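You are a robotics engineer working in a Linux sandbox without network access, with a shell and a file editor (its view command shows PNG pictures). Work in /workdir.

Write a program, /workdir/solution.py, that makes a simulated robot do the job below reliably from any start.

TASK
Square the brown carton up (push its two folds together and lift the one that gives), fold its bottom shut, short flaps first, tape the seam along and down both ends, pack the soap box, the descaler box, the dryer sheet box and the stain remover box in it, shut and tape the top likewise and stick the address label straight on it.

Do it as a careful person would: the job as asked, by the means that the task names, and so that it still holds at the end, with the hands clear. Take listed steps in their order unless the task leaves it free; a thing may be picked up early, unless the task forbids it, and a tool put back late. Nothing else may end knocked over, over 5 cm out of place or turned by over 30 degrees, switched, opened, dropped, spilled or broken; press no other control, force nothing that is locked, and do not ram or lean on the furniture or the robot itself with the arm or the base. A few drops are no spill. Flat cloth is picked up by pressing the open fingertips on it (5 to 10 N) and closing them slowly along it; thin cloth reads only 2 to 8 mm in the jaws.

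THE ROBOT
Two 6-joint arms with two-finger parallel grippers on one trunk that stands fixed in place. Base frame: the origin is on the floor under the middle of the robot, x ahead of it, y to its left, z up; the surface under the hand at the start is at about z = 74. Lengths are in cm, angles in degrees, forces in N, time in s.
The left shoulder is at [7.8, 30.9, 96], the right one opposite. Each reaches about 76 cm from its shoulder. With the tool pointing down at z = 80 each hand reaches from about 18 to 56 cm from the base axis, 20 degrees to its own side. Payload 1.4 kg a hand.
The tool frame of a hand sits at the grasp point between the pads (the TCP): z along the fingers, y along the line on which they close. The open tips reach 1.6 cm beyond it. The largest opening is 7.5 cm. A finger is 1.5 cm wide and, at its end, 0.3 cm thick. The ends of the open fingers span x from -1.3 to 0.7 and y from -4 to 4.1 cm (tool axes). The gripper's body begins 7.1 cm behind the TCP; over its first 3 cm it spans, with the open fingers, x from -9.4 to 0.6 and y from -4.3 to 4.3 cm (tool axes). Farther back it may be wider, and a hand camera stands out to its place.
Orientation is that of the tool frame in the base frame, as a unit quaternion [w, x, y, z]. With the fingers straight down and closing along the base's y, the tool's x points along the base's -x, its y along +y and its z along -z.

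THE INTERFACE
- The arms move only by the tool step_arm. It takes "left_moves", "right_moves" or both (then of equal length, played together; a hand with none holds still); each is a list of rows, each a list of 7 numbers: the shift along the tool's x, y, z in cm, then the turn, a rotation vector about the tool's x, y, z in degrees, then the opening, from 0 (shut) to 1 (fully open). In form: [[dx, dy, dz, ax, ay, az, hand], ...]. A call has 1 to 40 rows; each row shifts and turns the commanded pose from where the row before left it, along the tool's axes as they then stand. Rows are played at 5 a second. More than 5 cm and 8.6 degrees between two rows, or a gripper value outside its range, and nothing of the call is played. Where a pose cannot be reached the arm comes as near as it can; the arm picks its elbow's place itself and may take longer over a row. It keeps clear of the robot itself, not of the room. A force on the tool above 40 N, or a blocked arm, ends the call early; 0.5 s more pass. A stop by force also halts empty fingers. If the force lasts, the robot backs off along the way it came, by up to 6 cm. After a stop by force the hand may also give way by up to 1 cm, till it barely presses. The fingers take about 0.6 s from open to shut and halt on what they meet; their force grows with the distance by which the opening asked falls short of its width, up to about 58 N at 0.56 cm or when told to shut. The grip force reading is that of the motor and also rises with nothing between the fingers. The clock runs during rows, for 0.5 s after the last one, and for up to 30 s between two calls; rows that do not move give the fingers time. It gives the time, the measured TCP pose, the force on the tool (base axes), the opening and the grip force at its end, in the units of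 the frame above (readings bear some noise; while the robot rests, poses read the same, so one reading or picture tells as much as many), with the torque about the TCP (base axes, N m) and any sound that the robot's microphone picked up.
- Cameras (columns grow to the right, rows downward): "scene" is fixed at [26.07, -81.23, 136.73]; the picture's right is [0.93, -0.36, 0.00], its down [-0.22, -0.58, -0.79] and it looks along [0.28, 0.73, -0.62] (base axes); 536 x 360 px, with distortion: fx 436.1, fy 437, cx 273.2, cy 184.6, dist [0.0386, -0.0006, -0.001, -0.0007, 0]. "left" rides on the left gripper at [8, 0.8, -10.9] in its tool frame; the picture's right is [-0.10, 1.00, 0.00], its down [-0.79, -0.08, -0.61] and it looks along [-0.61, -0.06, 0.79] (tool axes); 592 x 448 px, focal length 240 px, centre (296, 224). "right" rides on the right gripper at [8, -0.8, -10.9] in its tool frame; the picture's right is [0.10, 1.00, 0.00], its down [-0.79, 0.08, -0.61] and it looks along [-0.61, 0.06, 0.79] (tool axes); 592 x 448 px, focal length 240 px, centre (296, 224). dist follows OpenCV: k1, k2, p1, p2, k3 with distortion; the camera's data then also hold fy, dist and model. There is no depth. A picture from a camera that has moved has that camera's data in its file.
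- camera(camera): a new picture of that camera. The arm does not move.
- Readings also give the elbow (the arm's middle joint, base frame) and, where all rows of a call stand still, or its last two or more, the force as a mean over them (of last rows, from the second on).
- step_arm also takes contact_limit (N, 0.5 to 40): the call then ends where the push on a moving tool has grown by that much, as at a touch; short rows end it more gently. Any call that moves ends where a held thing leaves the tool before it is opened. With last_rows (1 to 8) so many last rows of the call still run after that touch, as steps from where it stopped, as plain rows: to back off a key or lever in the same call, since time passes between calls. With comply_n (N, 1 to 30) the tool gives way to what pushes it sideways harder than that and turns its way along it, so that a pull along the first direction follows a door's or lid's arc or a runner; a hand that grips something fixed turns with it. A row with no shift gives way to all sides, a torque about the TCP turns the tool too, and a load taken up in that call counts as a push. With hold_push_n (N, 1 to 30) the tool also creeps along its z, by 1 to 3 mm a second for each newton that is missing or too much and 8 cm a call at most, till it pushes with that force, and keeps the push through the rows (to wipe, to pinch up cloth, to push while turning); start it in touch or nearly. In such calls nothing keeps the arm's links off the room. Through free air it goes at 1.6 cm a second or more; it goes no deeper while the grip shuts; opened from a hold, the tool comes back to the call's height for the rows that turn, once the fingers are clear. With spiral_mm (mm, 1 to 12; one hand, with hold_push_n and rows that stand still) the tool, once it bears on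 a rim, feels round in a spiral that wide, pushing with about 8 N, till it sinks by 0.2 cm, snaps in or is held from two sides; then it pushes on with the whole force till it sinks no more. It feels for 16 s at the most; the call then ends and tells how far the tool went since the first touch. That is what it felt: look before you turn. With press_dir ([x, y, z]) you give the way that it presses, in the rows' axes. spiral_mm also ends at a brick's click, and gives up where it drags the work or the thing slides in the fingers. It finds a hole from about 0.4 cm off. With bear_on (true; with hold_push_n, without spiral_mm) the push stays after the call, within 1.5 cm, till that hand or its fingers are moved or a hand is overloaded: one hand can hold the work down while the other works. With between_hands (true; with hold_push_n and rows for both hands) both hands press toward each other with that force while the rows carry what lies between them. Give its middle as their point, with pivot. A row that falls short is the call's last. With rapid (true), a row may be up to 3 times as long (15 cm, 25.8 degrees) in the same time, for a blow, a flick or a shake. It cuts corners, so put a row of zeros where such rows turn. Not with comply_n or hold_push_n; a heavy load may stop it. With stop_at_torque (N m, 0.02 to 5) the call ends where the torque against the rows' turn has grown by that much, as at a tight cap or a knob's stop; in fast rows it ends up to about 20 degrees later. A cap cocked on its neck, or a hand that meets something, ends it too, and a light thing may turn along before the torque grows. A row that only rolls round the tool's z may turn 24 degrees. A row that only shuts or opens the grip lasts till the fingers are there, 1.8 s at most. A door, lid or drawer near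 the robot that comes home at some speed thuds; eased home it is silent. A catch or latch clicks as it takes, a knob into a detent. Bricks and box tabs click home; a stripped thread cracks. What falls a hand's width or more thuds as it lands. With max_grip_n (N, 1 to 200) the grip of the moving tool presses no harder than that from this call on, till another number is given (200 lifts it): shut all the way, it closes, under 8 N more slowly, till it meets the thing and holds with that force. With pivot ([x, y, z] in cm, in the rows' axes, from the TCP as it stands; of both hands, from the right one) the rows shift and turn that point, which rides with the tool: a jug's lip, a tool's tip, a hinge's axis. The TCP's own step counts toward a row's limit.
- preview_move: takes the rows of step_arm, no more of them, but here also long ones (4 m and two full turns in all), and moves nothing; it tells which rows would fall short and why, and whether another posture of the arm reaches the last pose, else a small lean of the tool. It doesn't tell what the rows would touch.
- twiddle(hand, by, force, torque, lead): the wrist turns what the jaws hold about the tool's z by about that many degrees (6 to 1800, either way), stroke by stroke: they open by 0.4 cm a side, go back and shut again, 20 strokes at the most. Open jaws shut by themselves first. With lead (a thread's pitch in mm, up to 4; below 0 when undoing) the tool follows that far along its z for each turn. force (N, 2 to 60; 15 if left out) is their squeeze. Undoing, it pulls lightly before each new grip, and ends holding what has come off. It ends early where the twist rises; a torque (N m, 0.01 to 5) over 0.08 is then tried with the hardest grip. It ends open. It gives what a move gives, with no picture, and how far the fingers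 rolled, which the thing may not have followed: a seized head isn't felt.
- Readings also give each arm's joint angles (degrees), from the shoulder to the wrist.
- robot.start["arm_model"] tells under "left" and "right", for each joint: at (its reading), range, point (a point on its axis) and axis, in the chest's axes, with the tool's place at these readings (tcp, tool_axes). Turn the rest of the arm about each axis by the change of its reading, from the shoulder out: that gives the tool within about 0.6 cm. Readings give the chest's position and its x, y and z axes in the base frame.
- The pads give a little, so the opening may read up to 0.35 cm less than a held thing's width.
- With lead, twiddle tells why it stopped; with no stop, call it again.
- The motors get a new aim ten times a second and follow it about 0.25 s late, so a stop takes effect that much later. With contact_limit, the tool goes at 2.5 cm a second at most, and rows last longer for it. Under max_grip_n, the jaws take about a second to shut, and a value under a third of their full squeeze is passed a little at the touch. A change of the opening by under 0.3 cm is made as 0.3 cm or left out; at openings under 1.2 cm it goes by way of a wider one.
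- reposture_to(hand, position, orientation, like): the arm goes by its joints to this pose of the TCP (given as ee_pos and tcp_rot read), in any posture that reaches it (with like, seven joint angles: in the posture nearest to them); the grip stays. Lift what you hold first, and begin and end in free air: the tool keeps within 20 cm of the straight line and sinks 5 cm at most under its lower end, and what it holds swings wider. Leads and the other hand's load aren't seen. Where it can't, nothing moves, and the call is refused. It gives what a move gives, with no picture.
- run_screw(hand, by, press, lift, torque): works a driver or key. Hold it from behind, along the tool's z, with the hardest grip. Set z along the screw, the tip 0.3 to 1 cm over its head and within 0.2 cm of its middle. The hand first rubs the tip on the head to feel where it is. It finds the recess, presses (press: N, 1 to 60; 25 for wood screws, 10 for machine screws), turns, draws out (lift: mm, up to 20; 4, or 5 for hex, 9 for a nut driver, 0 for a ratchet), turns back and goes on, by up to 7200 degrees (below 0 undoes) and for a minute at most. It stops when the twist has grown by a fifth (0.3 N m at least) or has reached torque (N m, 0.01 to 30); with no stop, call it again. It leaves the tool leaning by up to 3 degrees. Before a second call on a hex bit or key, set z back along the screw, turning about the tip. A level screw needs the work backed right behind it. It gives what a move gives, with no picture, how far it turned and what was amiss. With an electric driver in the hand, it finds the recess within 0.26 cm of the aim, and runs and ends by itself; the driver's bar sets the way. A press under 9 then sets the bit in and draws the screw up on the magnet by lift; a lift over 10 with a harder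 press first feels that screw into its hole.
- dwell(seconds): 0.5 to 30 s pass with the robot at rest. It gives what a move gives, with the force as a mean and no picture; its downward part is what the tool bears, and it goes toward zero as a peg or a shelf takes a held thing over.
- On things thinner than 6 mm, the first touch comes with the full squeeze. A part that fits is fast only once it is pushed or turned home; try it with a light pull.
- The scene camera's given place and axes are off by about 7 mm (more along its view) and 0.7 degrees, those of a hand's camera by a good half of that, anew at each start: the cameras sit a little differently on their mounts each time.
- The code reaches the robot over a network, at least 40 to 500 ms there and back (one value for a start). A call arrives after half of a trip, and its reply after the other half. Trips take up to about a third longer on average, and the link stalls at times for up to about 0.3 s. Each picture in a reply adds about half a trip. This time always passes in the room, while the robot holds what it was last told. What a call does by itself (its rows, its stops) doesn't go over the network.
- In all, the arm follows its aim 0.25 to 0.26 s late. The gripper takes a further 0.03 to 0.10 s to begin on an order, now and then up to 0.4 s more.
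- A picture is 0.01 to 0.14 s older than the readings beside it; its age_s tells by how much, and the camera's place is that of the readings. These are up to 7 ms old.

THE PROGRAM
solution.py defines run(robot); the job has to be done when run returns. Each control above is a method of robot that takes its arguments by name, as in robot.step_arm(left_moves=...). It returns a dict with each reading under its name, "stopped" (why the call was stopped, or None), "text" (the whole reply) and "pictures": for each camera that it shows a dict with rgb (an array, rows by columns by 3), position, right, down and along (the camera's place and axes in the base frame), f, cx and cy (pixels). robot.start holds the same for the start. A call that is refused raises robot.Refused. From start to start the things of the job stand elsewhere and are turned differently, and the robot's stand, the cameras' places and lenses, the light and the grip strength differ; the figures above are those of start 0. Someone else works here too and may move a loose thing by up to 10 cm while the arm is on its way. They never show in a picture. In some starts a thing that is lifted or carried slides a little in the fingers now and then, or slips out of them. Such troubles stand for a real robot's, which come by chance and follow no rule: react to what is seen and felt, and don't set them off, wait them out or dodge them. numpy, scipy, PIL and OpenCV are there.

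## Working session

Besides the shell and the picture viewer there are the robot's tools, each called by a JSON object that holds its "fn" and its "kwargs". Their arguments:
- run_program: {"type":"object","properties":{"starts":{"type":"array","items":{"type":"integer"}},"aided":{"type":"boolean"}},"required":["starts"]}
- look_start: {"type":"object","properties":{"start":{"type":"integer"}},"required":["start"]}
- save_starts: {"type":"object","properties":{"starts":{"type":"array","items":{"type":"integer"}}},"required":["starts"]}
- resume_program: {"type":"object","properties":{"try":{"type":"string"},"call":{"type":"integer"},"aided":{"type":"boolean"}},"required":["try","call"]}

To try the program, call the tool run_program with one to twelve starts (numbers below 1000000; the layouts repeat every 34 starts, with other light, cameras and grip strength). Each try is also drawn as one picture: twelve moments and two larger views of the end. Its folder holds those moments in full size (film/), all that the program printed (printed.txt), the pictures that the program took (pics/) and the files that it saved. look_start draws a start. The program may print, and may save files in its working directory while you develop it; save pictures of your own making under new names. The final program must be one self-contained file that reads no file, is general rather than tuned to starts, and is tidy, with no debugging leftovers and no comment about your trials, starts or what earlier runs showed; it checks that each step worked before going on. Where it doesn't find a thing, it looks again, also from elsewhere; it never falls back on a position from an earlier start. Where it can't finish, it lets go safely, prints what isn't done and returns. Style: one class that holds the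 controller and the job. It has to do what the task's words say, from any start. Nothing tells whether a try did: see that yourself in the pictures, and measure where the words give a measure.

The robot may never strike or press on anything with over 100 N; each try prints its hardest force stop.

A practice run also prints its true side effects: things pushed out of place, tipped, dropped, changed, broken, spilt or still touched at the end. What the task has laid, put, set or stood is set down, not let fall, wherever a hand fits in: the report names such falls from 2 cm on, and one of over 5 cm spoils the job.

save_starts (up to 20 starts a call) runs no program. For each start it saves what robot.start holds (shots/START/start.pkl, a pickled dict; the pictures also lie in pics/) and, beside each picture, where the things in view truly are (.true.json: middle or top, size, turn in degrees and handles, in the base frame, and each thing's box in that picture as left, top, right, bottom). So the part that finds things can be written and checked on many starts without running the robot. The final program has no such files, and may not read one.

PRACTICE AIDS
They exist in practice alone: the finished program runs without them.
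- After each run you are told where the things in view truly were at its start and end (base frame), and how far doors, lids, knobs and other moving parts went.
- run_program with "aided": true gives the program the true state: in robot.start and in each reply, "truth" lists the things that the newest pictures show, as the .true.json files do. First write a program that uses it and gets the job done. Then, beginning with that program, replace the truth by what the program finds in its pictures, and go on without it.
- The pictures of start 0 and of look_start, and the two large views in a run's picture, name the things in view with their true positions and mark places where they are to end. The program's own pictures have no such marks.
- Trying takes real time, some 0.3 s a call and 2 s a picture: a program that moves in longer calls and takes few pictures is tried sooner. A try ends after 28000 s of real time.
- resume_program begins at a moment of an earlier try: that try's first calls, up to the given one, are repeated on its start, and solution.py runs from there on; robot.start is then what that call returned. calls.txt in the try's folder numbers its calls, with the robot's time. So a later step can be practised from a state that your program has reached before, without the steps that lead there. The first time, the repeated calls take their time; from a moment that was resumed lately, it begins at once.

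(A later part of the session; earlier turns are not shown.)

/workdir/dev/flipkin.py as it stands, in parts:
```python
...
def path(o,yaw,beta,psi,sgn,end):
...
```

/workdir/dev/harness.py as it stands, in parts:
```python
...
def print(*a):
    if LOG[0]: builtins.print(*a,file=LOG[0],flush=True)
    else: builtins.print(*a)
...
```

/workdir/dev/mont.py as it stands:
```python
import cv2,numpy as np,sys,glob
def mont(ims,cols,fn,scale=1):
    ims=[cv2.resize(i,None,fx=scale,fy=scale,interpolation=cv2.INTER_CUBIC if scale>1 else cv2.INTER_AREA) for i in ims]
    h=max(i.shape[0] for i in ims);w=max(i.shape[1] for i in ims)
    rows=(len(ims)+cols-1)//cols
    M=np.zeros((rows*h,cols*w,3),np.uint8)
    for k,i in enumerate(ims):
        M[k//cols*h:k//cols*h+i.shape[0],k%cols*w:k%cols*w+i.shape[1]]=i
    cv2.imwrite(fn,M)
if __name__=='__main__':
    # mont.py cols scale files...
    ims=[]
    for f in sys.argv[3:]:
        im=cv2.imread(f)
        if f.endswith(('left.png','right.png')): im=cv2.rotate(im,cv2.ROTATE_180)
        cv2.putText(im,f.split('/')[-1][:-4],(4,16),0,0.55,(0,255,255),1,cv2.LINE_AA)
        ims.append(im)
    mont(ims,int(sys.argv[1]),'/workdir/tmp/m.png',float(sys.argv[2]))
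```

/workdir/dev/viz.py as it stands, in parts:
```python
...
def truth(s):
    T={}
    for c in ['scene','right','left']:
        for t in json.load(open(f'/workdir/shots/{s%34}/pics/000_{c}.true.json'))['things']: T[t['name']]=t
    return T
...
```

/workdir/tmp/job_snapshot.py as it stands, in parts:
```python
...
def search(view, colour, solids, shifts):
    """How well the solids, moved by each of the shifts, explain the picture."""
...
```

{"fn": "resume_program", "kwargs": {"try": "082_start20", "call": 262, "aided": true}}

```text
start 20: the program ran to its end; ended at 621 s after 31 calls; force stops 0; side effects: none; picture: runs/085_start20/film.png
truly, at the start (base frame, cm): brown carton middle [43.0, -24.9, 74.2], turned -98.0 degrees; soap box middle [33.8, -4.4, 75.6], turned -31.0 degrees; brown carton inside top [38.6, -24.3, 81.8], turned -98.0 degrees; descaler box middle [33.6, 15.4, 76.1], turned 103.0 degrees; dryer sheet box middle [48.1, 2.7, 75.8], turned 94.0 degrees; stain remover box middle [61.2, -13.8, 75.8], turned 135.0 degrees; address label middle [58.6, 8.4, 81.5], turned -81.0 degrees; brown carton left bottom flap middle [35.0, -20.8, 74.8], turned to 0.0 degrees (shut 90.0, open 0.0); pump housing middle [37.5, 36.0, 77.2], turned -90.0 degrees; brown carton front bottom flap middle [34.2, -23.7, 74.2], turned to 0.0 degrees (shut 90.0, open 0.0); brown carton left wall middle [43.5, -21.9, 74.8], turned to 2.0 degrees (shut 90.0, open 0.0); brown carton back bottom flap middle [32.2, -38.6, 75.1], turned to 0.0 degrees (shut 90.0, open 0.0); pump gasket middle [44.9, 56.0, 81.3], turned -90.0 degrees; brown carton back wall middle [41.0, -39.8, 75.1], turned to 178.0 degrees (shut 90.0, open 0.0); brown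 carton left top flap middle [51.9, -23.1, 74.8], turned to 0.0 degrees (shut 90.0, open 0.0); brown carton front top flap middle [51.9, -26.1, 74.2], turned to 0.0 degrees (shut 90.0, open 0.0)
truly, at the end (base frame, cm): brown carton middle [47.0, -20.4, 79.2], turned -90.0 degrees; soap box middle [45.0, 16.7, 75.6], turned -60.0 degrees; descaler box middle [33.6, 15.4, 76.1], turned 103.0 degrees; dryer sheet box middle [54.2, 22.0, 75.8], turned -150.0 degrees; stain remover box middle [39.1, 7.0, 75.8], turned -150.0 degrees; address label middle [58.6, 8.4, 81.5], turned -81.0 degrees; brown carton right top flap middle [39.4, -31.2, 87.7], turned to 0.0 degrees (shut 90.0, open 0.0); brown carton left top flap middle [39.2, -9.9, 87.7], turned to 1.0 degrees (shut 90.0, open 0.0); brown carton back top flap middle [31.6, -20.5, 88.1], turned to 0.7 degrees (shut 90.0, open 0.0); brown carton right wall middle [39.4, -31.2, 79.2], turned to 89.9 degrees (shut 90.0, open 0.0); brown carton front top flap middle [47.0, -20.4, 88.1], turned to 0.1 degrees (shut 90.0, open 0.0); brown carton left wall middle [39.2, -9.8, 79.2], turned to 89.9 degrees (shut 90.0, open 0.0); brown carton back wall middle [31.6, -20.5, 79.2], turned to 90.1 degrees (shut 90.0, open 0.0); brown carton right bottom flap middle [39.3, -27.3, 74.6], turned to 89.9 degrees (shut 90.0, open 0.0); brown carton back bottom flap middle [35.4, -20.5, 74.2], turned to 90.2 degrees (shut 90.0, open 0.0); brown carton left bottom flap middle [39.2, -13.6, 74.6], turned to 89.9 degrees (shut 90.0, open 0.0)
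truly, parts that move: brown carton left bottom flap turns from 90 (shut) to 0 (open) degrees: 0 at the start, 0 to 123.6 on the way, 89.9 at the end; brown carton front bottom flap turns from 90 (shut) to 0 (open) degrees: 0 at the start, -0.8 to 90.3 on the way, 90.2 at the end; brown carton left wall turns from 90 (shut) to 0 (open) degrees: 2 at the start, 2 to 135 on the way, 89.9 at the end; brown carton back bottom flap turns from 90 (shut) to 0 (open) degrees: 0 at the start, -2.2 to 90.3 on the way, 90.2 at the end; brown carton back wall turns from 90 (shut) to 0 (open) degrees: 178 at the start, 45 to 178 on the way, 90.1 at the end; brown carton left top flap turns from 90 (shut) to 0 (open) degrees: 0 at the start, 0 to 1.2 on the way, 1 at the end; brown carton front top flap turns from 90 (shut) to 0 (open) degrees: 0 at the start, -0.9 to 4.2 on the way, 0.1 at the end; brown carton back top flap turns from 90 (shut) to 0 (open) degrees: 0 at the start, -2.5 to 2.7 on the way, 0.7 at the end
```

```bash
cd /workdir; ls runs | tail -4; grep -A1 "turn_over:1692" runs/085_start20/log.txt | cut -c1-190 | grep -v "^--" | tail -22; cat tmp/mock_all.txt | cut -c1-170 | tail -5; pgrep -fa mockf
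```

```text
082_start20
083_start18
084_start18
085_start20
#280 travel:620/carry:1665/turn_over:1692 L[41.8 -5.6 86.5] e0.2 F2 g0.00 C[ 42.4 -20.3  86.6] y89 uz0 w-90 sk0  
#281 travel:620/carry:1665/turn_over:1692 R[ 41.1 -36.5  86.3] e0.2 F2 g0.00 C[ 42.4 -20.3  86.6] y89 uz-0 w-90 sk0  
#282 go:1646/carry:1666/turn_over:1692 L[41.6 -9.8 82.8] e1.0 F2 g0.00 R[ 40.9 -32.1  82.4] e0.7 F1 g0.00 C[ 42.4 -20.3  86.6] y88 uz0 w-90 sk0  
       carry [ 0.1 -0.  -0.2] [-0.2 -0.2  0.1]
#283 go:1646/carry:1668/turn_over:1692 L[41.6 -9.9 82.8] e2.1 F4 g0.00 R[ 40.8 -32.   82.4] e1.5 F4 g0.00 C[ 42.4 -20.3  86.6] y88 uz0 w-90 sk0  
       carry [ 0.2 -0.1 -0.3] [-0.3 -0.3  0.1]
#284 go:1646/carry:1668/turn_over:1692 L[ 41.6 -10.   82.8] e3.7 F7 g0.00 R[ 40.9 -32.   82.5] e2.8 F4 g0.00 C[ 42.8 -20.3  86.7] y90 uz-0 w-90 sk0  
       carry [ 0.3 -0.  -0.3] [-0.4 -0.2  0. ]
#285 go:1646/carry:1668/turn_over:1692 L[41.1 -9.9 88.4] e4.3 F5 g0.00 R[ 41.1 -31.9  89.4] e2.6 F6 g0.00 C[ 44.2 -20.5  83.9] y91 uz-3 w147 sk0  {'heard': 'thud'}
       carry [ 0.3 -0.6  1.1] [-0.5 -0.   0.1]
#286 go:1646/carry:1668/turn_over:1692 L[ 41.1 -10.   89.1] e3.0 F9 g0.00 R[ 41.1 -31.9  89.3] e2.6 F6 g0.00 C[ 41.1 -20.6  83.9] y91 uz-1 w111 sk0  
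       carry [ 0.3  0.1 -0.1] [-0.4  0.1 -0.3]
#287 go:1646/carry:1668/turn_over:1692 L[ 41.1 -10.   89. ] e3.0 F7 g0.00 R[ 41.1 -31.9  89.3] e2.6 F6 g0.00 C[ 41.1 -20.6  83.9] y91 uz-1 w111 sk0  
       carry [ 0.3  0.1 -0. ] [-0.4  0.1 -0.3]
#288 go:1646/carry:1668/turn_over:1692 L[ 41.2 -10.   86.5] e2.8 F6 g0.00 R[ 41.1 -31.9  86.2] e2.6 F6 g0.00 C[ 40.7 -20.5  81.1] y90 uz0 w106 sk0  
       carry [ 0.3  0.2 -0.5] [-0.4  0.1 -0.2]
#289 go:1646/carry:1668/turn_over:1692 L[ 41.1 -10.   84.4] e2.9 F6 g0.00 R[ 41.  -31.9  84.1] e2.6 F6 g0.00 C[ 39.3 -20.5  79.3] y90 uz0 w90 sk0  
       carry [ 0.3  0.1 -0.3] [-0.4  0.  -0. ]
#290 go:1646/carry:1668/turn_over:1692 L[ 41.2 -10.   84. ] e2.2 F7 g0.00 R[ 41.  -31.9  83.9] e2.5 F9 g0.00 C[ 39.3 -20.5  79.2] y90 uz0 w90 sk0  
       carry [ 0.4  0.2 -0.7] [-0.4  0.  -0.6]
#291 go:1646/carry:1671/turn_over:1692 L[41.1 -5.8 86.6] e0.5 F1 g0.00 R[ 40.8 -35.9  86.8] e0.5 F1 g0.00 C[ 39.3 -20.5  79.2] y91 uz0 w90 sk0  
       carry [-3.8  0.1 -3.3] [ 3.6 -0.2 -3.5]
       gun way 0:[ 41.  -51.  223.8]
       gun way 0:[ 41.  -51.  223.8]
       gun way 4:[ 44.5 -54.5 243.8] 2:[ 58.5 -51.    3.8]
       gun way 2:[ 58.5 -51.    3.8]
calls 455 rows 3647 cpu 59
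```

```bash
cd /workdir && python - <<'Q'
import re
t=open('tmp/mock_all.txt').read().split('START ')[1:]
for b in t:
    L=b.split('\n'); n=L[0]
    bad=[l.strip()[:130] for l in L if re.search('FAILED|TROUBLE|Error',l)]
    warn=[l for l in L if '!!' in l]
    ch=[l.strip()[6:60] for l in L if 'chose' in l]
    print(n,L[1].strip()[:90],'|',[l for l in L if l.startswith('calls')],bad,len(warn),len(ch))
Q
```

```text
0 edge 30 spot [ 42. -21.] gun [ 67.4 -54.3  -4.4] flat [ 52.2 -27.4  74.5] 90 | ['calls 475 rows 3812 cpu 58'] [] 0 0
1 edge 25 spot [ 41. -21.] gun [ 48.4 -62.4   8.3] flat [ 37.9 -32.1  74.5] 76 | ['calls 464 rows 3671 cpu 38'] [] 0 0
2 edge 30 spot [ 42. -21.] gun [ 61.8 -44.4   3.8] flat [ 47.5 -11.1  74.5] 70 | ['calls 458 rows 3719 cpu 41'] [] 1 0
3 edge 25 spot [ 41.  -19.7] gun [ 51.9 -39.2  12.6] flat [42.4 -9.  74.5] 90 | ['calls 437 rows 3588 cpu 38'] [] 0 0
4 edge 25 spot [ 41. -21.] gun [ 53.6 -50.2  10. ] flat [ 41.3 -15.9  74.5] 70 | ['calls 447 rows 3569 cpu 36'] [] 0 2
5 edge 30 spot [ 42. -21.] gun [ 58.6 -55.2  10. ] flat [ 43.5 -26.8  74.5] 94 | ['calls 445 rows 3627 cpu 41'] [] 0 1
6 edge 25 spot [ 41.  -17.2] gun [ 52.1 -36.7  26.5] flat [48.3 -9.3 74.5] 76 | ['calls 437 rows 3553 cpu 37'] [] 0 3
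7 edge 20 spot [ 41. -21.] gun [ 47.1 -49.4   9.9] flat [ 37.4 -19.   74.5] 90 | ['calls 464 rows 3679 cpu 43'] [] 0 0
8 edge 30 spot [ 42. -21.] gun [ 60.6 -44.7  20.9] flat [ 46.5 -15.6  74.5] 118 | ['calls 436 rows 3566 cpu 38'] [] 0 0
9 edge 35 spot [ 45.  -20.1] gun [ 66.6 -39.6  23.7] flat [ 48.7 -18.9  74.5] 112 | ['calls 457 rows 3756 cpu 47'] [] 0 0
10 edge 25 spot [ 41. -21.] gun [ 53.6 -60.2  10. ] flat [ 39.3 -29.8  74.5] 79 | ['calls 464 rows 3665 cpu 41'] [] 0 2
11 edge 30 spot [ 42. -21.] gun [ 67.1 -58.9   8.8] flat [ 44.  -25.9  74.5] 95 | ['calls 465 rows 3727 cpu 62'] [] 0 0
12 edge 35 spot [ 45. -21.] gun [ 61.6 -60.5  12.2] flat [ 52.4 -29.   74.5] 90 | ['calls 458 rows 3679 cpu 52'] [] 0 0
13 edge 30 spot [ 42. -21.] gun [ 54.5 -45.9   5.1] flat [ 47.4 -14.   74.5] 90 | ['calls 455 rows 3648 cpu 46'] [] 0 0
14 edge 30 spot [ 42. -21.] gun [ 53.3 -52.4  10.2] flat [ 49.  -22.4  74.5] 105 | ['calls 448 rows 3634 cpu 44'] [] 1 2
15 edge 20 spot [ 41. -21.] gun [ 50.1 -51.4   4.2] flat [ 42.9 -23.9  74.5] 112 | ['calls 467 rows 3756 cpu 44'] [] 0 3
16 edge 25 spot [ 41. -21.] gun [ 54.8 -42.6  23.1] flat [ 41.1 -13.4  74.5] 63 | ['calls 436 rows 3537 cpu 40'] [] 1 0
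17 edge 30 spot [ 42. -21.] gun [ 53.8 -51.3   8.4] flat [ 45.1 -21.9  74.5] 96 | ['calls 455 rows 3664 cpu 47'] [] 0 0
18 edge 30 spot [ 42. -21.] gun [ 61.4 -44.   14.8] flat [ 43.6 -12.   74.5] 100 | ['calls 434 rows 3544 cpu 34'] [] 0 0
19 edge 35 spot [ 45. -21.] gun [ 62.3 -54.8  14.4] flat [ 52.4 -24.   74.5] 90 | ['calls 466 rows 3744 cpu 43'] [] 0 1
20 edge 25 spot [ 41. -21.] gun [ 58.6 -58.    6.2] flat [ 42.  -32.3  74.5] 82 | ['calls 477 rows 3777 cpu 63'] [] 0 0
21 edge 25 spot [ 41. -21.] gun [ 53.6 -55.2  10. ] flat [ 45.6 -22.9  74.5] 98 | ['calls 436 rows 3495 cpu 37'] [] 0 0
22 edge 35 spot [ 45. -21.] gun [ 64.1 -56.9   3.8] flat [ 50.2 -22.1  74.5] 93 | ['calls 465 rows 3722 cpu 49'] [] 0 0
23 edge 20 spot [ 41. -21.] gun [ 48.6 -60.2  10. ] flat [ 37.4 -29.   74.5] 90 | ['calls 467 rows 3710 cpu 51'] [] 0 0
24 edge 25 spot [ 41.  -18.8] gun [ 52.9 -38.3  -2.8] flat [ 41.1 -10.3  74.5] 100 | ['calls 449 rows 3637 cpu 44'] [] 0 0
25 edge 25 spot [ 41. -21.] gun [ 48.8 -58.7   8.4] flat [ 36.  -24.1  74.5] 103 | ['calls 22 rows 122 cpu 2'] ['FAILED clear_space there is no free place for the stain remover box'] 0 1
26 edge 25 spot [ 41. -21.] gun [ 52.6 -54.2  12.1] flat [ 42.4 -24.   74.5] 90 | ['calls 456 rows 3659 cpu 45'] [] 2 1
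27 edge 30 spot [ 42. -21.] gun [ 58.4 -60.4  -1.8] flat [ 48.7 -29.6  74.5] 122 | ['calls 15 rows 97 cpu 3'] ["FAILED square_up the place is out of the right hand's reach"] 0 1
28 edge 35 spot [ 45. -21.] gun [ 67.  -45.8   5.7] flat [ 45.4 -19.   74.5] 97 | ['calls 445 rows 3617 cpu 41'] [] 5 0
29 edge 30 spot [ 42. -21.] gun [ 58.6 -50.2  10. ] flat [ 50.1 -17.8  74.5] 118 | ['calls 456 rows 3665 cpu 34'] [] 0 1
30 edge 30 spot [ 42. -21.] gun [ 66.8 -55.7  -3.4] flat [ 50.2 -24.6  74.5] 97 | ['calls 455 rows 3674 cpu 49'] [] 0 1
31 edge 20 spot [ 41. -21.] gun [ 48.6 -50.2  10. ] flat [ 31.  -19.3  74.5] 91 | ['calls 454 rows 3587 cpu 37'] [] 1 0
32 edge 30 spot [ 42. -21.] gun [ 56.9 -50.9   9.6] flat [ 47.4 -19.   74.5] 90 | ['calls 444 rows 3529 cpu 33'] [] 0 0
33 edge 20 spot [ 41. -21.] gun [ 58.5 -51.    3.8] flat [ 36.6 -21.9  74.5] 78 | ['calls 455 rows 3647 cpu 59'] [] 0 0
```

```bash
cd /workdir && ls shots/25 shots/25/pics | head -20; python - <<'Q'
import cv2,glob,numpy as np
ims=[]
for n in (25,27,6,26):
    f=glob.glob(f'shots/{n}/pics/*scene.png')[0]; ims.append(cv2.imread(f))
h=min(i.shape[0] for i in ims); w=min(i.shape[1] for i in ims)
ims=[i[:h,:w] for i in ims]
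cv2.imwrite('tmp/m.png',np.vstack([np.hstack(ims[:2]),np.hstack(ims[2:])]))
Q
python - <<'Q'
import re
t=open('/workdir/tmp/mock_all.txt').read().split('START ')[1:]
for b in t:
    L=b.split('\n'); n=L[0]
    for l in L:
        if 'chose' in l or '!!' in l or (n in('25','26') and 'moved' in l): print(n,l.strip()[:150])
Q
python - <<'Q'
import sys; sys.path.insert(0,'/workdir/dev')
from viz import truth
for n in (25,27,6,26):
    T=truth(n); print(n,{k[:5]:(v['centre'][:2],v['yaw']) for k,v in T.items() if k.endswith('box') or 'label' in k})
Q
```

```text
shots/25:
pics
start.pkl

shots/25/pics:
000_left.json
000_left.png
000_left.true.json
000_right.json
000_right.png
000_right.true.json
000_scene.json
000_scene.png
000_scene.true.json
2 #142 release_gun:1485/lay_gun_down:1489/bring_gun:1510/take_gun:1 R[ 57.1 -38.5  81.8] e0.0 F0 g0.30 !!right margin 2 [-11.1  70.   27.4  81.9   8.   
4 chose plan_grasp take_box left cost 5.5 base [np.float64(3.55)]
4 chose plan_grasp take_box left cost 4.5 base [np.float64(2.55)]
5 chose need take_box right cost 5.5 base [0]
6 chose need open_tube left cost 56.6 base [0.78]
6 chose carry bring_to_work_spot left cost 17.7 base [1.85]
6 chose carry bring_to_work_spot right cost 4.5 base [1.75]
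10 chose plan_grasp take_box left cost 5.5 base [np.float64(5.49)]
10 chose plan_grasp take_box left cost 4.5 base [np.float64(4.49)]
14 #179 release_gun:1485/lay_gun_down:1489/put_gun_down:1536/tape_se R[ 54.3 -42.   81.5] e0.0 F1 g0.30 !!right margin 3 [ -2.8  73.7  27.5  84.9  19.1 -
14 chose plan_grasp take_box left cost 4.6 base [np.float64(2.95)]
14 chose plan_grasp take_box left cost 4.4 base [np.float64(2.89)]
15 chose plan_grasp take_box left cost 5.1 base [np.float64(4.76)]
15 chose plan_grasp take_box left cost 4.1 base [np.float64(3.76)]
15 chose need open_tube right cost 5.7 base [3.8]
16 #167 release_gun:1485/lay_gun_down:1489/put_gun_down:1536/tape_se R[ 57.  -39.2  81.5] e0.0 F2 g0.30 !!right margin 2 [  0.9  74.1  26.7  82.1  19.8 -
19 chose need take_box right cost 7.2 base [0]
25 chose move_box move_box right cost inf base []
26 chose move_box move_box right cost 5.2 base [np.float64(1.71)]
26 #23 travel:620/move_box:1784/fetch:1842/clear_space:1835 R[41.2 25.4 83.1] e0.0 F0 g0.30 !!right margin 3 [57.2 72.6 27.8 39.6 -1.8 -2.2]
26 #26 move_box:1788/fetch:1842/clear_space:1835 R[41.1 25.2 85. ] e0.0 F0 g0.30 !!right margin 2 [57.2 71.  26.6 42.4 -1.8 -2.2]
26 moved stai r [ 63.4 -12.4] -> [41. 25.] 94 c5.2
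27 chose need open_tube right cost inf base []
28 #128 take_gun:1528/tape_seam:1593/tape:1573 R[ 62.3 -42.5  79.9] e3.6 F1 g0.30 !!right margin 2 [  -3.    73.5   26.6   68.4   22.8 -109.7]
28 #165 travel:620/put_gun_down:1535/tape_seam:1624/tape:1573 R[ 62.3 -42.5  79.9] e3.6 F1 g0.30 !!right margin 2 [  -3.    73.5   26.6   68.4   22.8 -10
28 #369 take_gun:1528/tape_seam:1593/tape:1573 R[ 62.3 -42.5  79.9] e3.6 F1 g0.30 !!right margin 2 [  -3.    73.5   26.6   68.4   22.8 -109.7]
28 #406 travel:620/put_gun_down:1535/tape_seam:1624/tape:1573 R[ 62.3 -42.5  79.9] e3.6 F1 g0.30 !!right margin 2 [  -3.    73.5   26.6   68.4   22.8 -10
28 #432 bring_gun:1504/return_gun:1973 R[ 62.4 -46.   77.4] e3.8 F1 g0.30 !!right margin 2 [  -6.7   76.2   26.9   63.9   22.2 -113.6]
29 chose need open_tube right cost 4.7 base [4.7]
30 chose plan_grasp take_box left cost 4.4 base [np.float64(3.79)]
31 #188 release_gun:1485/lay_gun_down:1489/put_gun_down:1536/tape_se R[ 45.5 -42.9  81.5] e0.0 F1 g0.30 !!right margin 3 [ -9.3  64.7  45.9  85.2  12.5 -
25 {'soap ': ([32.8, 2.1], 1.0), 'desca': ([44.7, 21.0], 69.0), 'dryer': ([45.8, 8.8], -138.0), 'stain': ([60.5, -26.7], -71.0), 'addre': ([58.1, 8.0], -94.0)}
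27 {'soap ': ([43.2, -2.4], -86.0), 'desca': ([49.3, 14.6], 13.0), 'dryer': ([38.3, 11.1], 36.0), 'stain': ([64.5, -18.6], -12.0), 'addre': ([58.9, 7.6], -93.0)}
6 {'soap ': ([45.5, 37.3], -130.0), 'desca': ([35.2, 30.3], -104.0), 'dryer': ([32.4, 17.2], -148.0), 'stain': ([46.7, 24.9], -168.0), 'addre': ([56.9, 19.6], -92.0), 'label': ([59.5, 19.5], -92.0)}
26 {'soap ': ([33.6, 18.5], -46.0), 'desca': ([53.9, -0.8], 165.0), 'dryer': ([47.0, 14.9], 172.0), 'stain': ([63.4, -12.4], -158.0), 'addre': ([56.9, 10.5], -90.0)}
```

View /workdir/tmp/m.png

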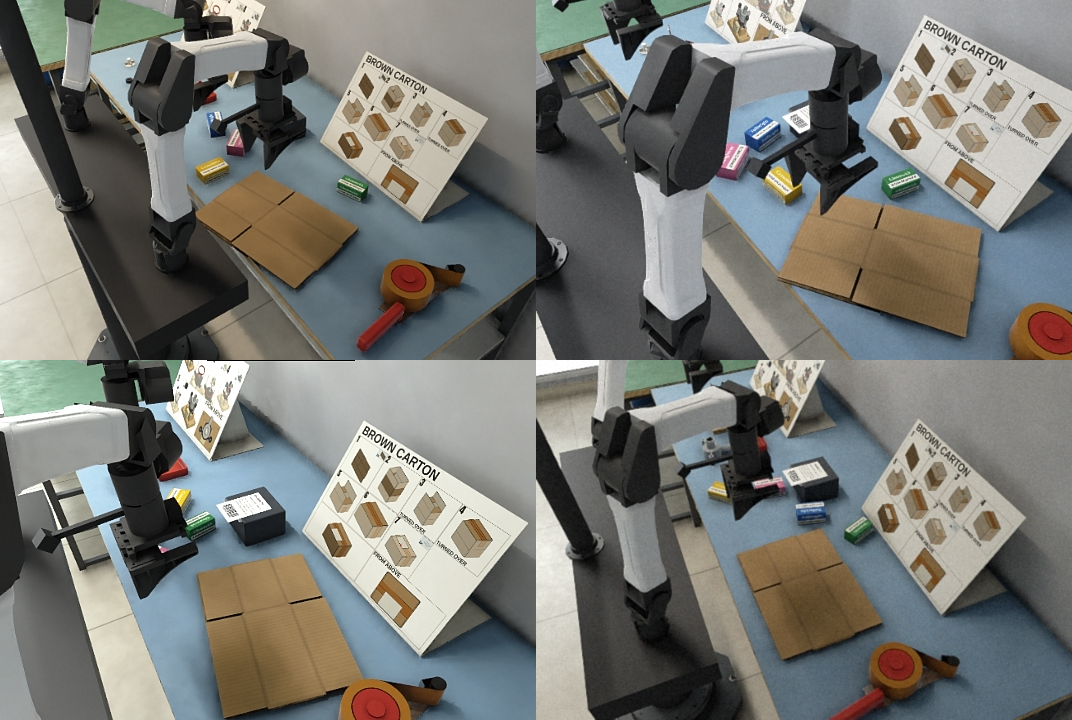

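```bash
cd /workdir && tail -32 runs/082_start15/log.txt | cut -c1-200; echo; for d in runs/07[89]_start* runs/08[0-2]_start*; do [ -f $d/log.txt ] && grep -m1 "saw gun moved" $d/log.txt | sed "s#^#$d #" | cut -c1-120; done | awk '{print}' | tail -32
```

```text
#297 roll:1529/tape_seam:1590/tape:1554 R[ 31.3  -4.2 100.9] e3.6 F8 g2.20 C[35.1 -6.1 86.6] y129 uz-0 w-90 sk3 bt3 ft-3 
#298 roll:1529/tape_seam:1590/tape:1554 R[ 31.5  -4.4 100.7] e3.3 F5 g2.20 C[35.1 -6.1 86.6] y129 uz-0 w-90 sk3 bt3 ft-3 
#299 roll:1529/tape_seam:1590/tape:1554 R[ 31.5  -4.4 100.7] e3.3 F6 g2.20 C[35.1 -6.1 86.6] y129 uz-0 w-90 sk3 bt3 ft-3 
#300 roll:1529/tape_seam:1592/tape:1554 R[ 28.3  -6.1 102.3] e4.6 F7 g2.20 C[34.6 -6.5 86.6] y129 uz-0 w-90 sk3  
#301 roll:1529/tape_seam:1592/tape:1554 R[ 30.1  -4.2 101.3] e5.3 F9 g2.23 C[34.9 -6.3 86.6] y129 uz-0 w-90 sk3  
#302 roll:1529/tape_seam:1592/tape:1554 R[ 30.8  -3.7 101.2] e5.4 F9 g2.26 C[34.9 -6.3 86.6] y129 uz-0 w-90 sk3  
#303 roll:1529/tape_seam:1592/tape:1554 R[ 30.9  -3.4 101.4] e6.7 F9 g2.26 C[34.9 -6.3 86.6] y129 uz-0 w-90 sk3  
#304 roll:1529/tape_seam:1592/tape:1554 R[ 26.   -4.  100.3] e7.0 F12 g2.29 C[34.1 -6.2 86.6] y127 uz-0 w-90 sk3 bt-3 ft3 
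#305 roll:1529/tape_seam:1592/tape:1554 R[ 25.   -3.8 100.1] e6.7 F12 g2.29 C[34.1 -6.2 86.6] y127 uz-0 w-90 sk3 bt-3 ft3 
#306 roll:1529/tape_seam:1592/tape:1554 R[ 20.2   0.7 103.5] e6.1 F11 g2.32 C[33.7 -4.9 86.6] y117 uz-0 w-90 sk3 bt-11 {'right hand out of reach, approached as far as the arm can': "row 11 (row 11: th
#307 roll:1529/tape_seam:1592/tape:1554 R[ 20.2   0.7 103.5] e6.1 F10 g2.32 C[33.7 -4.9 86.6] y117 uz-0 w-90 sk3 bt-11 
#308 roll:1529/tape_seam:1592/tape:1554 R[ 20.2   0.7 103.5] e6.0 F10 g2.32 C[33.7 -4.9 86.6] y117 uz-0 w-90 sk3 bt-11 
#309 roll:1529/tape_seam:1592/tape:1554 R[ 20.1   1.1 103.6] e5.7 F11 g2.32 C[33.7 -4.9 86.6] y117 uz-0 w-90 sk3 bt-11 
#310 roll:1529/tape_seam:1592/tape:1554 R[ 21.    2.2 108.7] e2.1 F2 g2.20 C[33.7 -4.9 86.6] y117 uz-0 w-90 sk3 bt-11 
#311 roll:1529/tape_seam:1592/tape:1554 R[ 21.    1.7 109.1] e1.9 F3 g2.20 C[33.7 -4.9 86.6] y117 uz-0 w-90 sk3 bt-11 
#312 roll:1529/tape_seam:1592/tape:1554 R[ 20.7   1.2 109.3] e1.6 F4 g2.20 C[33.7 -4.9 86.6] y117 uz-0 w-90 sk3 bt-11 
#313 roll:1529/tape_seam:1592/tape:1554 R[ 28.4  -5.6 110.8] e3.1 F4 g2.20 C[33.7 -4.9 86.6] y117 uz-0 w-90 sk3 bt-11 
#314 roll:1529/tape_seam:1592/tape:1554 R[ 29.4  -6.  112.3] e3.5 F6 g2.20 C[33.7 -4.9 86.6] y117 uz-0 w-90 sk3 bt-11 
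#315 roll:1529/tape_seam:1592/tape:1554 R[ 29.8  -6.1 113. ] e3.6 F5 g2.20 C[33.7 -4.9 86.6] y117 uz-0 w-90 sk3 bt-11 
#316 tape_seam:1593/tape:1554 L[39.4 -8.7 92.4] e2.1 F4 g0.00 C[35.9 -6.  86.6] y118 uz-0 w-90 sk3  
#317 tape_seam:1594/tape:1554 L[38.9 -2.3 94.3] e2.9 F2 g0.00 C[35.3 -0.1 88.3] y118 uz-5 w-90 sk3  
       tape [whole False
#318 travel:620/put_gun_down:1517/tape_seam:1596/tape:1554 R[ 48.5 -41.6  80.2] e2.2 F7 g2.20 C[35.7 -1.4 86.6] y118 uz-0 w-90 sk3  
#319 lay_gun_down:1470/put_gun_down:1518/tape_seam:1596/tape:1554 R[ 49.3 -41.2  75. ] e1.9 F1 g2.20 C[35.7 -1.4 86.6] y118 uz-0 w-90 sk3  
#320 grip:528/release_gun:1466/lay_gun_down:1471/put_gun_down:151 R[ 49.1 -41.4  75.2] e1.8 F2 g7.51 C[35.7 -1.4 86.6] y118 uz-0 w-90 sk3  
#321 release_gun:1467/lay_gun_down:1471/put_gun_down:1518/tape_se R[ 56.6 -41.1  78.9] e7.0 F7 g7.51 C[35.7 -1.4 86.6] y118 uz-0 w-90 sk3  !!right margin 1 [ -1.1  73.9  26.6  87.   13.4 -47.8] {'righ
#322 release_gun:1467/lay_gun_down:1471/put_gun_down:1518/tape_se R[ 57.5 -41.   79. ] e7.7 F22 g7.51 C[35.7 -1.4 86.6] y118 uz-0 w-90 sk3  !!right margin 1 [ -1.1  73.9  26.6  87.   13.4 -47.8] {'rig
#323 travel:620/go_and_look:678/see_tape:875/tape:1561 R[ 56.9 -41.1  78.3] e33.3 F4 g7.51 C[35.7 -1.4 86.6] y118 uz-0 w-90 sk3  {'stopped': 'stopped in row 1 (right hand): the arm was blocked (hand o
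#324 reposture left moved 0.0 dt 0.9 
#325 reposture right moved 0.8 dt 0.9 
#326 renew_aims:490/travel:620/go_and_look:678/see_tape:875/tape: L[39.7 -3.2 96.8] e0.3 F1 g0.00 C[35.7 -1.4 86.6] y118 uz-0 w-90 sk3  
FAILED tape the right arm was stopped on its way

runs/078_start0    saw gun moved [-0.3  0.   0.2] err [-0.2  0.1  0.4] q0.76
runs/079_start1    saw gun moved [-0.9 -0.5 -1.2] err [-1.6 -1.3 -1.1] q0.82
runs/079_start2    saw gun moved [-0.1 -1.3 -1.2] err [ 0.2 -0.9 -0.4] q0.69
runs/079_start4    saw gun moved [-0.4  0.  -0.3] err [0.2 0.3 1.2] q0.82
runs/079_start5    saw gun moved [ 0.4 -0.3 -0. ] err [-0.2 -0.1  0.7] q0.77
runs/079_start7    saw gun moved [ 0.6 -0.3  0.2] err [-1.  -0.5  0.1] q0.70
runs/079_start8    saw gun moved [-0.6 -2.7 -2.4] err [-0.8 -1.9 -1.3] q0.82
runs/081_start11    saw gun moved [0.2 0.3 1. ] err [0.4 0.2 0.9] q0.78
runs/081_start12    saw gun moved [-0.6  0.  -0.1] err [ 0.  -0.4  0.7] q0.79
runs/081_start13    saw gun moved [-0.  -1.2 -1.7] err [-1.5 -1.6 -1. ] q0.80
runs/081_start14    saw gun moved [-0.2 -1.2 -4.1] err [-0.4  0.   1.7] q0.76
runs/081_start9    saw gun moved [ 0.3 -0.9 -2.4] err [-1.  -0.9 -0.3] q0.80
runs/082_start15    saw gun moved [-1.  -1.3 -2.2] err [-2.5 -1.9 -1.7] q0.82
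runs/082_start16    saw gun moved [ 0.4 -0.1 -0.4] err [ 0.2 -0.6 -0.1] q0.81
runs/082_start17    saw gun moved [-0.9 -1.3 -3.3] err [-1.3  0.1  1.3] q0.82
runs/082_start18    saw gun moved [ 0.1 -0.7  0.1] err [ 0.7 -0.2  0.5] q0.80
runs/082_start19    saw gun moved [-0.  -0.6 -1. ] err [ 0.7 -0.4  0.7] q0.68
runs/082_start20    saw gun moved [-1.6 -0.2 -0. ] err [-1.6 -0.5  0.8] q0.82
```

```bash
cd /workdir && cat src/a_base.py | sed -n 1,157p | grep -v '^$' | cut -c1-170
```

```text
"""Set up a flat carton, tape its bottom, pack four boxes, tape its top and label it.
Lengths are in cm, angles in degrees and forces in N, all in the base frame.
"""
import heapq
import re
from contextlib import suppress
from itertools import accumulate, product, takewhile
from types import SimpleNamespace
import cv2
import numpy as np
from scipy.linalg import block_diag
from scipy.spatial.transform import Rotation
X, Y, Z = np.eye(3)
ZERO, EMPTY = np.zeros(3), np.zeros((0, 4))
LEFT, RIGHT = 'left', 'right'
OTHER = {LEFT: RIGHT, RIGHT: LEFT}
TABLE = 74.0
def vec(*values):
    return np.array(values, float)
def norm(v):
    return np.linalg.norm(v, axis=-1)
def sin(deg):
    return np.sin(np.radians(deg))
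def cos(deg):
    return np.cos(np.radians(deg))
def heading(v):
    return np.degrees(np.arctan2(v[1], v[0]))
def wrap(deg, period=360):
    return (deg + period / 2) % period - period / 2
def spin(rotvec):
    return cv2.Rodrigues(np.radians(np.asarray(rotvec, float)))[0]
def rot(axis, deg):
    return spin(axis * deg)
def turn_between(a, b):
    """Rotation vector from a to b, in the axes of a."""
    return np.degrees(Rotation.from_matrix(a.T @ b).as_rotvec())
def down(yaw=0, tilt=0, roll=0):
    """Tool pointing down, tilted towards the heading yaw; without roll the camera is behind."""
    return rot(Z, yaw) @ rot(Y, 180 - tilt) @ rot(Z, roll)
# The arms. Joints: yaw, shoulder, elbow, wrist pitch, wrist swing, roll.
MOUNT = {LEFT: vec(6, 30, 96), RIGHT: vec(6, -30, 96)}
UPPER_ARM, FOREARM, ELBOW_OFFSET, WRIST, STRETCH = 26.4, 24.5, 6.0, 7.4, 51.3
FLANGE = vec(4.4, 0, 16.62)
LOWEST, HIGHEST = vec(-148, -88, 25, -88, -88, -118), vec(148, 118, 175, 88, 88, 118)
STIFFNESS = vec(80, 80, 80, 10, 10, 10) * 100  # N cm per radian
MOST_LAG = (32, 15)  # turn and shift behind its aim at which an arm is not yet taken for blocked
TIP = vec(-0.3, 0, 1.6)
FINGER_BALLS = vec((-0.3, 0.2, 0.7, 1), (-0.9, 0.5, -1.5, 1.5), (-1.8, 0.9, -4, 2.3))
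HAND_BALLS = vec((-2, 2.2, -8.3, 2.7), (-2, -2.2, -8.3, 2.7), (-7, 2.2, -8.3, 2.7), (-7, -2.2, -8.3, 2.7),
                 (-4.4, 0, -12.5, 3.5), (-4.4, 0, -16.6, 4), (1, 0, -11.6, 1.6), (4.5, 0, -11.6, 1.6),
                 (8.6, 0, -11.7, 2.4))
LINK_RADII = vec(4, 3.2, 4, 3.3, 3.3, 3.5, 4.5, 4, 4)
# What is learnt from pictures and touches: the offsets of the joints and of the cameras' mounts.
OFFSETS = {LEFT: slice(0, 6), RIGHT: slice(6, 12)}
MOUNTS = {'scene': slice(12, 18), LEFT: slice(18, 24), RIGHT: slice(24, 30)}
ERRORS = vec(*(1.2, 2, 2.5, 2.5, 2.5, 1.5) * 2, *(0.5,) * 5, 0.9, *(0.3, 0.3, 0.3, 0.2, 0.2, 0.4) * 2)
TRUNK = [(vec(0, 0, 88.3), np.eye(3), vec(15.3, 40, 1.2))] + [(p - 3 * Z, np.eye(3), vec(5, 5, 4.5)) for p in MOUNT.values()]
def forward(hand, joints):
    """TCP position, tool axes and points along the links, for one posture or many."""
    q = np.moveaxis(np.asarray(joints, float), -1, 0)
    s, c = sin(q), cos(q)
    outward = np.stack([c[0], s[0], 0 * s[0]], -1)
    def ray(angle):
        return sin(angle)[..., None] * outward + cos(angle)[..., None] * Z
    forearm, pitch = ray(q[1] + q[2]), q[1] + q[2] + q[3]
    shoulder = MOUNT[hand] + 2 * outward
    elbow = shoulder + UPPER_ARM * ray(q[1])
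    wrist = elbow + FOREARM * forearm + ELBOW_OFFSET * ray(q[1] + q[2] - 90)
    ahead, under, side = ray(pitch), ray(pitch + 90), np.stack([-s[0], c[0], 0 * s[0]], -1)
    swung = c[4, ..., None] * side + s[4, ..., None] * ahead
    axes = np.stack([c[5, ..., None] * under + s[5, ..., None] * swung, c[5, ..., None] * swung - s[5, ..., None] * under,
                     c[4, ..., None] * ahead - s[4, ..., None] * side], -1)
    links = ([wrist + 3.7 * ahead, wrist + WRIST * ahead - 5.3 * under] + [wrist - d * forearm for d in (0, 7, 14, 21)]
             + [shoulder + t * (elbow - shoulder) for t in (1, 0.7, 0.4)])
    return wrist + WRIST * ahead + axes @ FLANGE, axes, np.stack(links, -2)
def inverse(hand, tcp, axes, farthest=np.inf):
    """Joint angles for a TCP pose, and how far they stay inside their limits."""
    w = tcp - axes @ FLANGE - MOUNT[hand]
    yaw = heading(w)
    m = rot(Z, -yaw) @ axes
    pitch = (heading((m[2, 2], m[0, 2])) + 90) % 360 - 90
    out, up = np.hypot(w[0], w[1]) - 2 - WRIST * sin(pitch), w[2] - WRIST * cos(pitch)
    span, lower = min(np.hypot(out, up), farthest), np.hypot(FOREARM, ELBOW_OFFSET)
    bend = np.degrees(np.arccos(np.clip((span**2 - UPPER_ARM**2 - lower**2) / (2 * UPPER_ARM * lower), -1, 1)))
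    shoulder = heading((up, out)) - heading((UPPER_ARM + lower * cos(bend), lower * sin(bend)))
    elbow = bend + heading((FOREARM, ELBOW_OFFSET))
    q = vec(yaw, shoulder, elbow, pitch - shoulder - elbow,
            -np.degrees(np.arcsin(np.clip(m[1, 2], -1, 1))), heading((m[1, 1], m[1, 0])))
    return q, min((q - LOWEST).min(), (HIGHEST - q).min()) - 5 * max(0, span - UPPER_ARM - lower)
def within_reach(hand, tcp, axes):
    """The pose itself or, where joints would be at their ends, the one that the arm takes instead."""
    return forward(hand, np.clip(inverse(hand, tcp, axes, STRETCH)[0], LOWEST + 1, HIGHEST - 1))[:2]
def one_row(start, goal):
    """As much of the way between two poses (tcp, axes, opening) as one row may go."""
    shift, turn = goal[0] - start[0], turn_between(start[1], goal[1])
    part = 1 / max(1, norm(shift) / 4.98, norm(turn) / 8.58)
    return start[0] + part * shift, start[1] @ spin(part * turn), goal[2]
def jacobian(hand, joints, point=ZERO):
    """Turn of the tool and shift of a point on it, for a degree of each joint."""
    tcp, r, _ = forward(hand, np.vstack([joints, joints + 0.01 * np.eye(6)]))
    at = tcp + r @ point
    return np.vstack([Rotation.from_matrix(r[1:] @ r[0].T).as_rotvec(degrees=True).T, (at[1:] - at[0]).T]) / 0.01
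def pushing(hand, p, axes, force, moment=ZERO, point=TIP, max_lag=30):
    """Aim at which the soft arm, with its point held at p, exerts this force and moment (N cm)."""
    q = inverse(hand, p - axes @ point, axes)[0]
    rates = jacobian(hand, q, point)
    lag = np.degrees(np.r_[moment, np.degrees(force)] @ rates / STIFFNESS)
    excess = max(1, np.abs(lag).max() / max_lag, norm(rates[:3] @ lag) / MOST_LAG[0], norm(rates[3:] @ lag) / MOST_LAG[1])
    tcp, r, _ = forward(hand, q + lag / excess)
    return tcp + r @ point, r
def box_distance(points, *boxes):
    """Distance of each point from the nearest of the boxes (centre, axes, half size)."""
    centres, axes, halves = map(np.array, zip(*boxes))
    d = np.abs(np.swapaxes(axes, 1, 2) @ (points.reshape(-1, 3).T - centres[..., None])) - halves[..., None]
    return (np.sqrt((np.maximum(d, 0)**2).sum(1)) + np.minimum(d.max(1), 0)).min(0).reshape(points.shape[:-1])
```

```bash
cd /workdir && for d in runs/07[89]_start* runs/08[0-3]_start*; do [ -f $d/log.txt ] && grep -q "== return_gun" $d/log.txt && (echo -n "$d "; grep "LAB" $d/log.txt | tail -1 | sed 's/.* C\[/C[/' | cut -c1-170); done; grep -n "label" src/b_vision.py; sed -n '/^def locate/,$p' src/b_vision.py
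```

```text
runs/078_start0 C[ 42.9 -20.4  79.2] y131 uz0 w90 sk-1  LAB[ 41.2 -22.3  84.5] y-140 t0 z[84.5, 84.5] [7.6, 11.4, 0.0] 
runs/079_start4 C[ 40.9 -12.   79.2] y124 uz0 w90 sk0  LAB[ 38.1 -13.3  84.5] y-148 t0 z[84.5, 84.5] [7.6, 11.4, 0.0] 
runs/079_start7 C[ 41.3 -19.3  79.2] y130 uz0 w90 sk-0  LAB[ 39.5 -21.7  84.5] y-142 t0 z[84.5, 84.6] [7.6, 11.4, 0.0] 
runs/081_start12 C[ 44.7 -19.5  79.2] y131 uz0 w90 sk-1  LAB[ 42.8 -21.3  84.5] y-140 t0 z[84.5, 84.5] [7.6, 11.4, 0.0] 
runs/081_start9 C[ 45.2 -17.6  79.2] y136 uz0 w90 sk-0  LAB[ 43.8 -19.8  84.5] y-134 t0 z[84.5, 84.5] [7.6, 11.4, 0.0] 
runs/082_start16 C[ 41.2 -20.3  79.2] y126 uz0 w90 sk1  LAB[ 38.7 -21.9  84.5] y-145 t0 z[84.5, 84.6] [7.6, 11.4, 0.0] 
runs/082_start17 C[ 42.3 -20.3  79.2] y126 uz0 w90 sk0  LAB[ 40.4 -22.   84.5] y-144 t0 z[84.5, 84.5] [7.6, 11.4, 0.0] 
runs/082_start20 C[ 42.7 -20.3  79.2] y132 uz-0 w90 sk0  LAB[ 40.4 -22.7  84.5] y-140 t0 z[84.5, 84.6] [7.6, 11.4, 0.0] 
7:COMPANIONS = {'label': 'feeder', 'gun': 'tape'}  # the colour that goes with a thing's own
46:    if colour == 'label':
185:def label_shape(values):
def locate(views, errors, colour, shape, guesses, leeway, radius):
    """Fit a shape to its outline in several pictures, each of whose cameras may be a little off.

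    shape(values) gives convex solids; the first two values are its place, which is sought within the
    radius round each guess. The result has the values, the cameras' nudges and the share of the outline found.
    """
    links, play = np.vstack([view.links for view in views]), np.concatenate([view.play for view in views])
    nudges, spread = links @ errors.mean, links @ errors.spread @ links.T + np.diag(play**2)
    steps = np.linspace(-radius, radius, 2 * min(radius, 8) + 1)
    shifts = vec(*[(x, y, 0) for x in steps for y in steps])
    near, best = [], None
    for view, nudge, variance in zip(views, nudges.reshape(-1, 6), np.diag(spread).reshape(-1, 6)):
        view.nudge = nudge
        sway = np.radians(np.sqrt(variance[:3].max())) * norm(vec(*guesses[0][:2], TABLE) - view.pivot)
        near.append(norm(shifts[:, None] - shifts) < min(1 + 3 * sway, 7))
    for guess in guesses:
        scores = vec(*[search(view, colour, shape(guess), shifts) for view in views]) - 0.004 * norm(shifts)
        total = sum(np.where(close, np.maximum(score, 0), 0).max(1) + 0.2 * score for score, close in zip(scores, near))
        if best is None or total.max() > best[0]:
            best = (total.max(), guess, total.argmax(), scores)
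    _, start, index, scores = best
    own = [np.where(close[index], score, -9).argmax() if score[close[index]].max() > 0.15 else index for score, close in zip(scores, near)]
    count, fitted = len(start), [SimpleNamespace(**vars(view)) for view in views]
    state = prior = np.r_[start[:2] + shifts[index, :2], start[2:], nudges]
    firmness = block_diag(np.diag(1 / vec(*leeway)**2), np.linalg.inv(spread))
    for turn, reach in enumerate((7, 7, 5, 3, 3, 2)):
        solids = shape(state[:count])
        matches = [match_edges(view, colour, [solid + (shifts[i] - shifts[index]) * (turn == 0) for solid in solids], reach)
                   for view, i in zip(fitted, own)]

        def misfit(values, corners=np.vstack(solids)):
            return np.concatenate([((project(view, weights @ corners, nudge) - found) * normals).sum(1) for view, nudge,
                                   (weights, normals, found, _) in zip(views, values[count:].reshape(-1, 6), matches)])

        trust = np.concatenate([ramp(plain, 0.35, 0.3) / (1 + len(plain) / 25) for *_, plain in matches])
        misses, probes = misfit(state), state + 0.01 * np.eye(len(state))
        slopes = (np.column_stack([misfit(probe, np.vstack(shape(probe[:count]))) for probe in probes[:count]]
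                                  + [misfit(probe) for probe in probes[count:]]) - misses[:, None]) / 0.01
        step = 0 * state
        for scale in ((30, 8, 3) if turn == 0 else (reach, reach / 2, reach / 2)):
            weighted = slopes.T * trust / (1 + ((misses + slopes @ step) / scale)**2)
            normal = weighted @ slopes + firmness
            step = np.linalg.solve(normal, firmness @ (prior - state) - weighted @ misses)
        state = state + step
        for view, nudge in zip(fitted, state[count:].reshape(-1, 6)):
            view.nudge = nudge
    plain, covariance = np.concatenate([plain for *_, plain in matches]), np.linalg.inv(normal)
    return SimpleNamespace(values=state[:count], doubt=np.sqrt(np.diag(covariance))[:count], views=fitted,
                           lesson=(links, play, state[count:], covariance[count:, count:]),
                           found=((plain > 0.25) & (np.abs(misses + slopes @ step) < 1.8)).sum() / (len(plain) + 5))


def block(centre, axes, half):
    return centre + (CORNERS * half) @ axes.T


def lying(size, height=TABLE):
    """Shape of a block on the table, from its place and heading."""
    return lambda values: [block(vec(*values[:2], height + size[2] / 2), rot(Z, values[2]), size / 2)]


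def label_shape(values):
    return lying(LABEL, TABLE + LABEL_HEIGHT)(values)


def gun_shape(values):
    """The tape gun's red parts, its handle and the hub of its roll, from the roll's place and the heading."""
    roll, axes = vec(*values[:2], TABLE + GUN_HEIGHT), rot(Z, values[2])
    return [block(roll + axes @ (HANDLE[0] - ROLL), axes, HANDLE[1]), roll + HUB[0] * Z + HUB[1] * RING]
```

```bash
cd /workdir && sed -n 1,75p src/b_vision.py | cut -c1-170; grep -n "chosen_cost" src/*.py dev/harness.py | cut -c1-140
```

```text
# Colours as (hue, its spread, least saturation) of the logarithms of red and of blue over green.
COLOURS = {'carton': (-55, 19, 0.25), 'tape': (-58, 16, 0.75), 'gun': (-8, 17, 0.5), 'table': (145, 30, 0.12),
           'soap box': (-84, 11, 0.35), 'descaler box': (143, 25, 0.42),
           'dryer sheet box': (30, 20, 0.22), 'stain remover box': (-152, 25, 0.25)}
COMPANIONS = {'label': 'feeder', 'gun': 'tape'}  # the colour that goes with a thing's own
DISC = cv2.getStructuringElement(cv2.MORPH_ELLIPSE, (5, 5))
TABLE_TINT = vec(-0.16, 0.11)
CORNERS = vec(*[(x, y, z) for x in (-1, 1) for y in (-1, 1) for z in (-1, 1)])
RING = np.column_stack([cos(np.arange(0, 360, 24)), sin(np.arange(0, 360, 24)), np.zeros(15)])
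FINGER = vec((0.6, 0, 1.6), (-1, 0, 1.6), (-1, 0.3, 1.6), (0.6, 0, -7.1), (0.6, 3, -5.8), (0.6, 3, -7.1), (-9, 0, -6.3))
PALM = vec(-4.4, 0, -10) + CORNERS * vec(5, 4.6, 3.3)


def ramp(value, middle, width):
    return np.clip((value - middle) / width + 0.5, 0, 1)


def project(view, points, nudge=None):
    """Pixels of points; the nudge is how far the camera is turned about its pivot and shifted."""
    nudge = view.nudge if nudge is None else nudge
    local = ((points - view.pivot - nudge[3:]) @ spin(nudge[:3]) + view.pivot - view.position) @ view.axes
    xy = local[..., :2] / np.maximum(local[..., 2:], 0.5)
    return xy * (1 + view.bulge * np.minimum((xy**2).sum(-1, keepdims=True), 1)) * view.focal + view.middle


def sample(image, pixels):
    """The image's values at these pixels, zero outside of it."""
    flat = np.clip(pixels, -9, 2000).reshape(-1, 1, 2).astype(np.float32)
    parts = [cv2.remap(image, flat[i:i + 30000], None, cv2.INTER_LINEAR) for i in range(0, len(flat), 30000)]
    return np.concatenate(parts or [np.zeros(0)]).reshape(pixels.shape[:-1])


def cover(view, solids):
    """Mask of what these convex solids hide."""
    mask = np.zeros(view.light.shape, np.float32)
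    for solid in solids:
        hull = cv2.convexHull(project(view, solid).astype(np.float32))
        cv2.fillConvexPoly(mask, np.round(hull * 8).astype(np.int32), 1, shift=3)
    return mask


def share(view, colour):
    """How much each pixel has of this colour."""
    if colour == 'label':
        return ramp(view.light - view.level, 0.1, 0.3) * (1 - ramp(view.saturation, 0.15, 0.06))
    if colour == 'feeder':
        return 1 - ramp(view.light - view.level, -0.6, 0.3)
    hue, spread, least = COLOURS[colour]
    return ramp(view.saturation, least, 0.35 * least) * (1 - ramp(np.abs(wrap(view.hue - hue)), spread, 8))


def in_sight(view, colour):
    """Where in the picture neither the robot nor the carton hides things of this colour."""
    return view.open if colour == 'carton' else view.open * view.past_carton


def evidence(view, colour):
    """Picture that is 1 on things of this colour, -1 on others and 0 where it cannot be told."""
    if colour not in view.evidence:
        own, coloured = share(view, colour), ramp(view.saturation, 0.27, 0.1)
        other = np.maximum(coloured, share(view, 'table'))
        if colour not in BOXES:
            other = np.maximum(other, ramp(view.light, 4.4, 0.2))
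        if colour == 'table':
            own = own * (1 - share(view, 'descaler box')) * (1 - share(view, 'feeder'))
        telling = (own - other * (1 - own)) * ramp(view.light, 2.6, 0.3) if colour in COLOURS else 2 * own - 1
        if colour in BOXES:  # they have white bands and lettering
            telling = (telling + 0.7 * (1 - other) * (1 - own) * ramp(view.light - view.level, -1, 0.3)).astype(np.float32)
            telling = cv2.morphologyEx(cv2.morphologyEx(telling, cv2.MORPH_CLOSE, DISC), cv2.MORPH_OPEN, DISC)
        view.evidence[colour] = (telling * in_sight(view, colour)).astype(np.float32)
    return view.evidence[colour]


src/e_job.py:37:        self.chosen_cost = best_cost
src/e_job.py:857:        return self.chosen_cost
src/e_job.py:891:                places.append((cost + self.chosen_cost + 0.05 * abs(place[1]), place))
dev/harness.py:223:        if inspect.stack(0)[2].function not in('grasp_cost','<listcomp>','pack') and (s.verbose or s.chosen_cost>4): prin
dev/harness.py:230:        a=s.obstacles[name][0]; r=Packer.move_box(s,hand,name,places); (s.robot.mock and s.chosen_cost<2) or print('   mo
```

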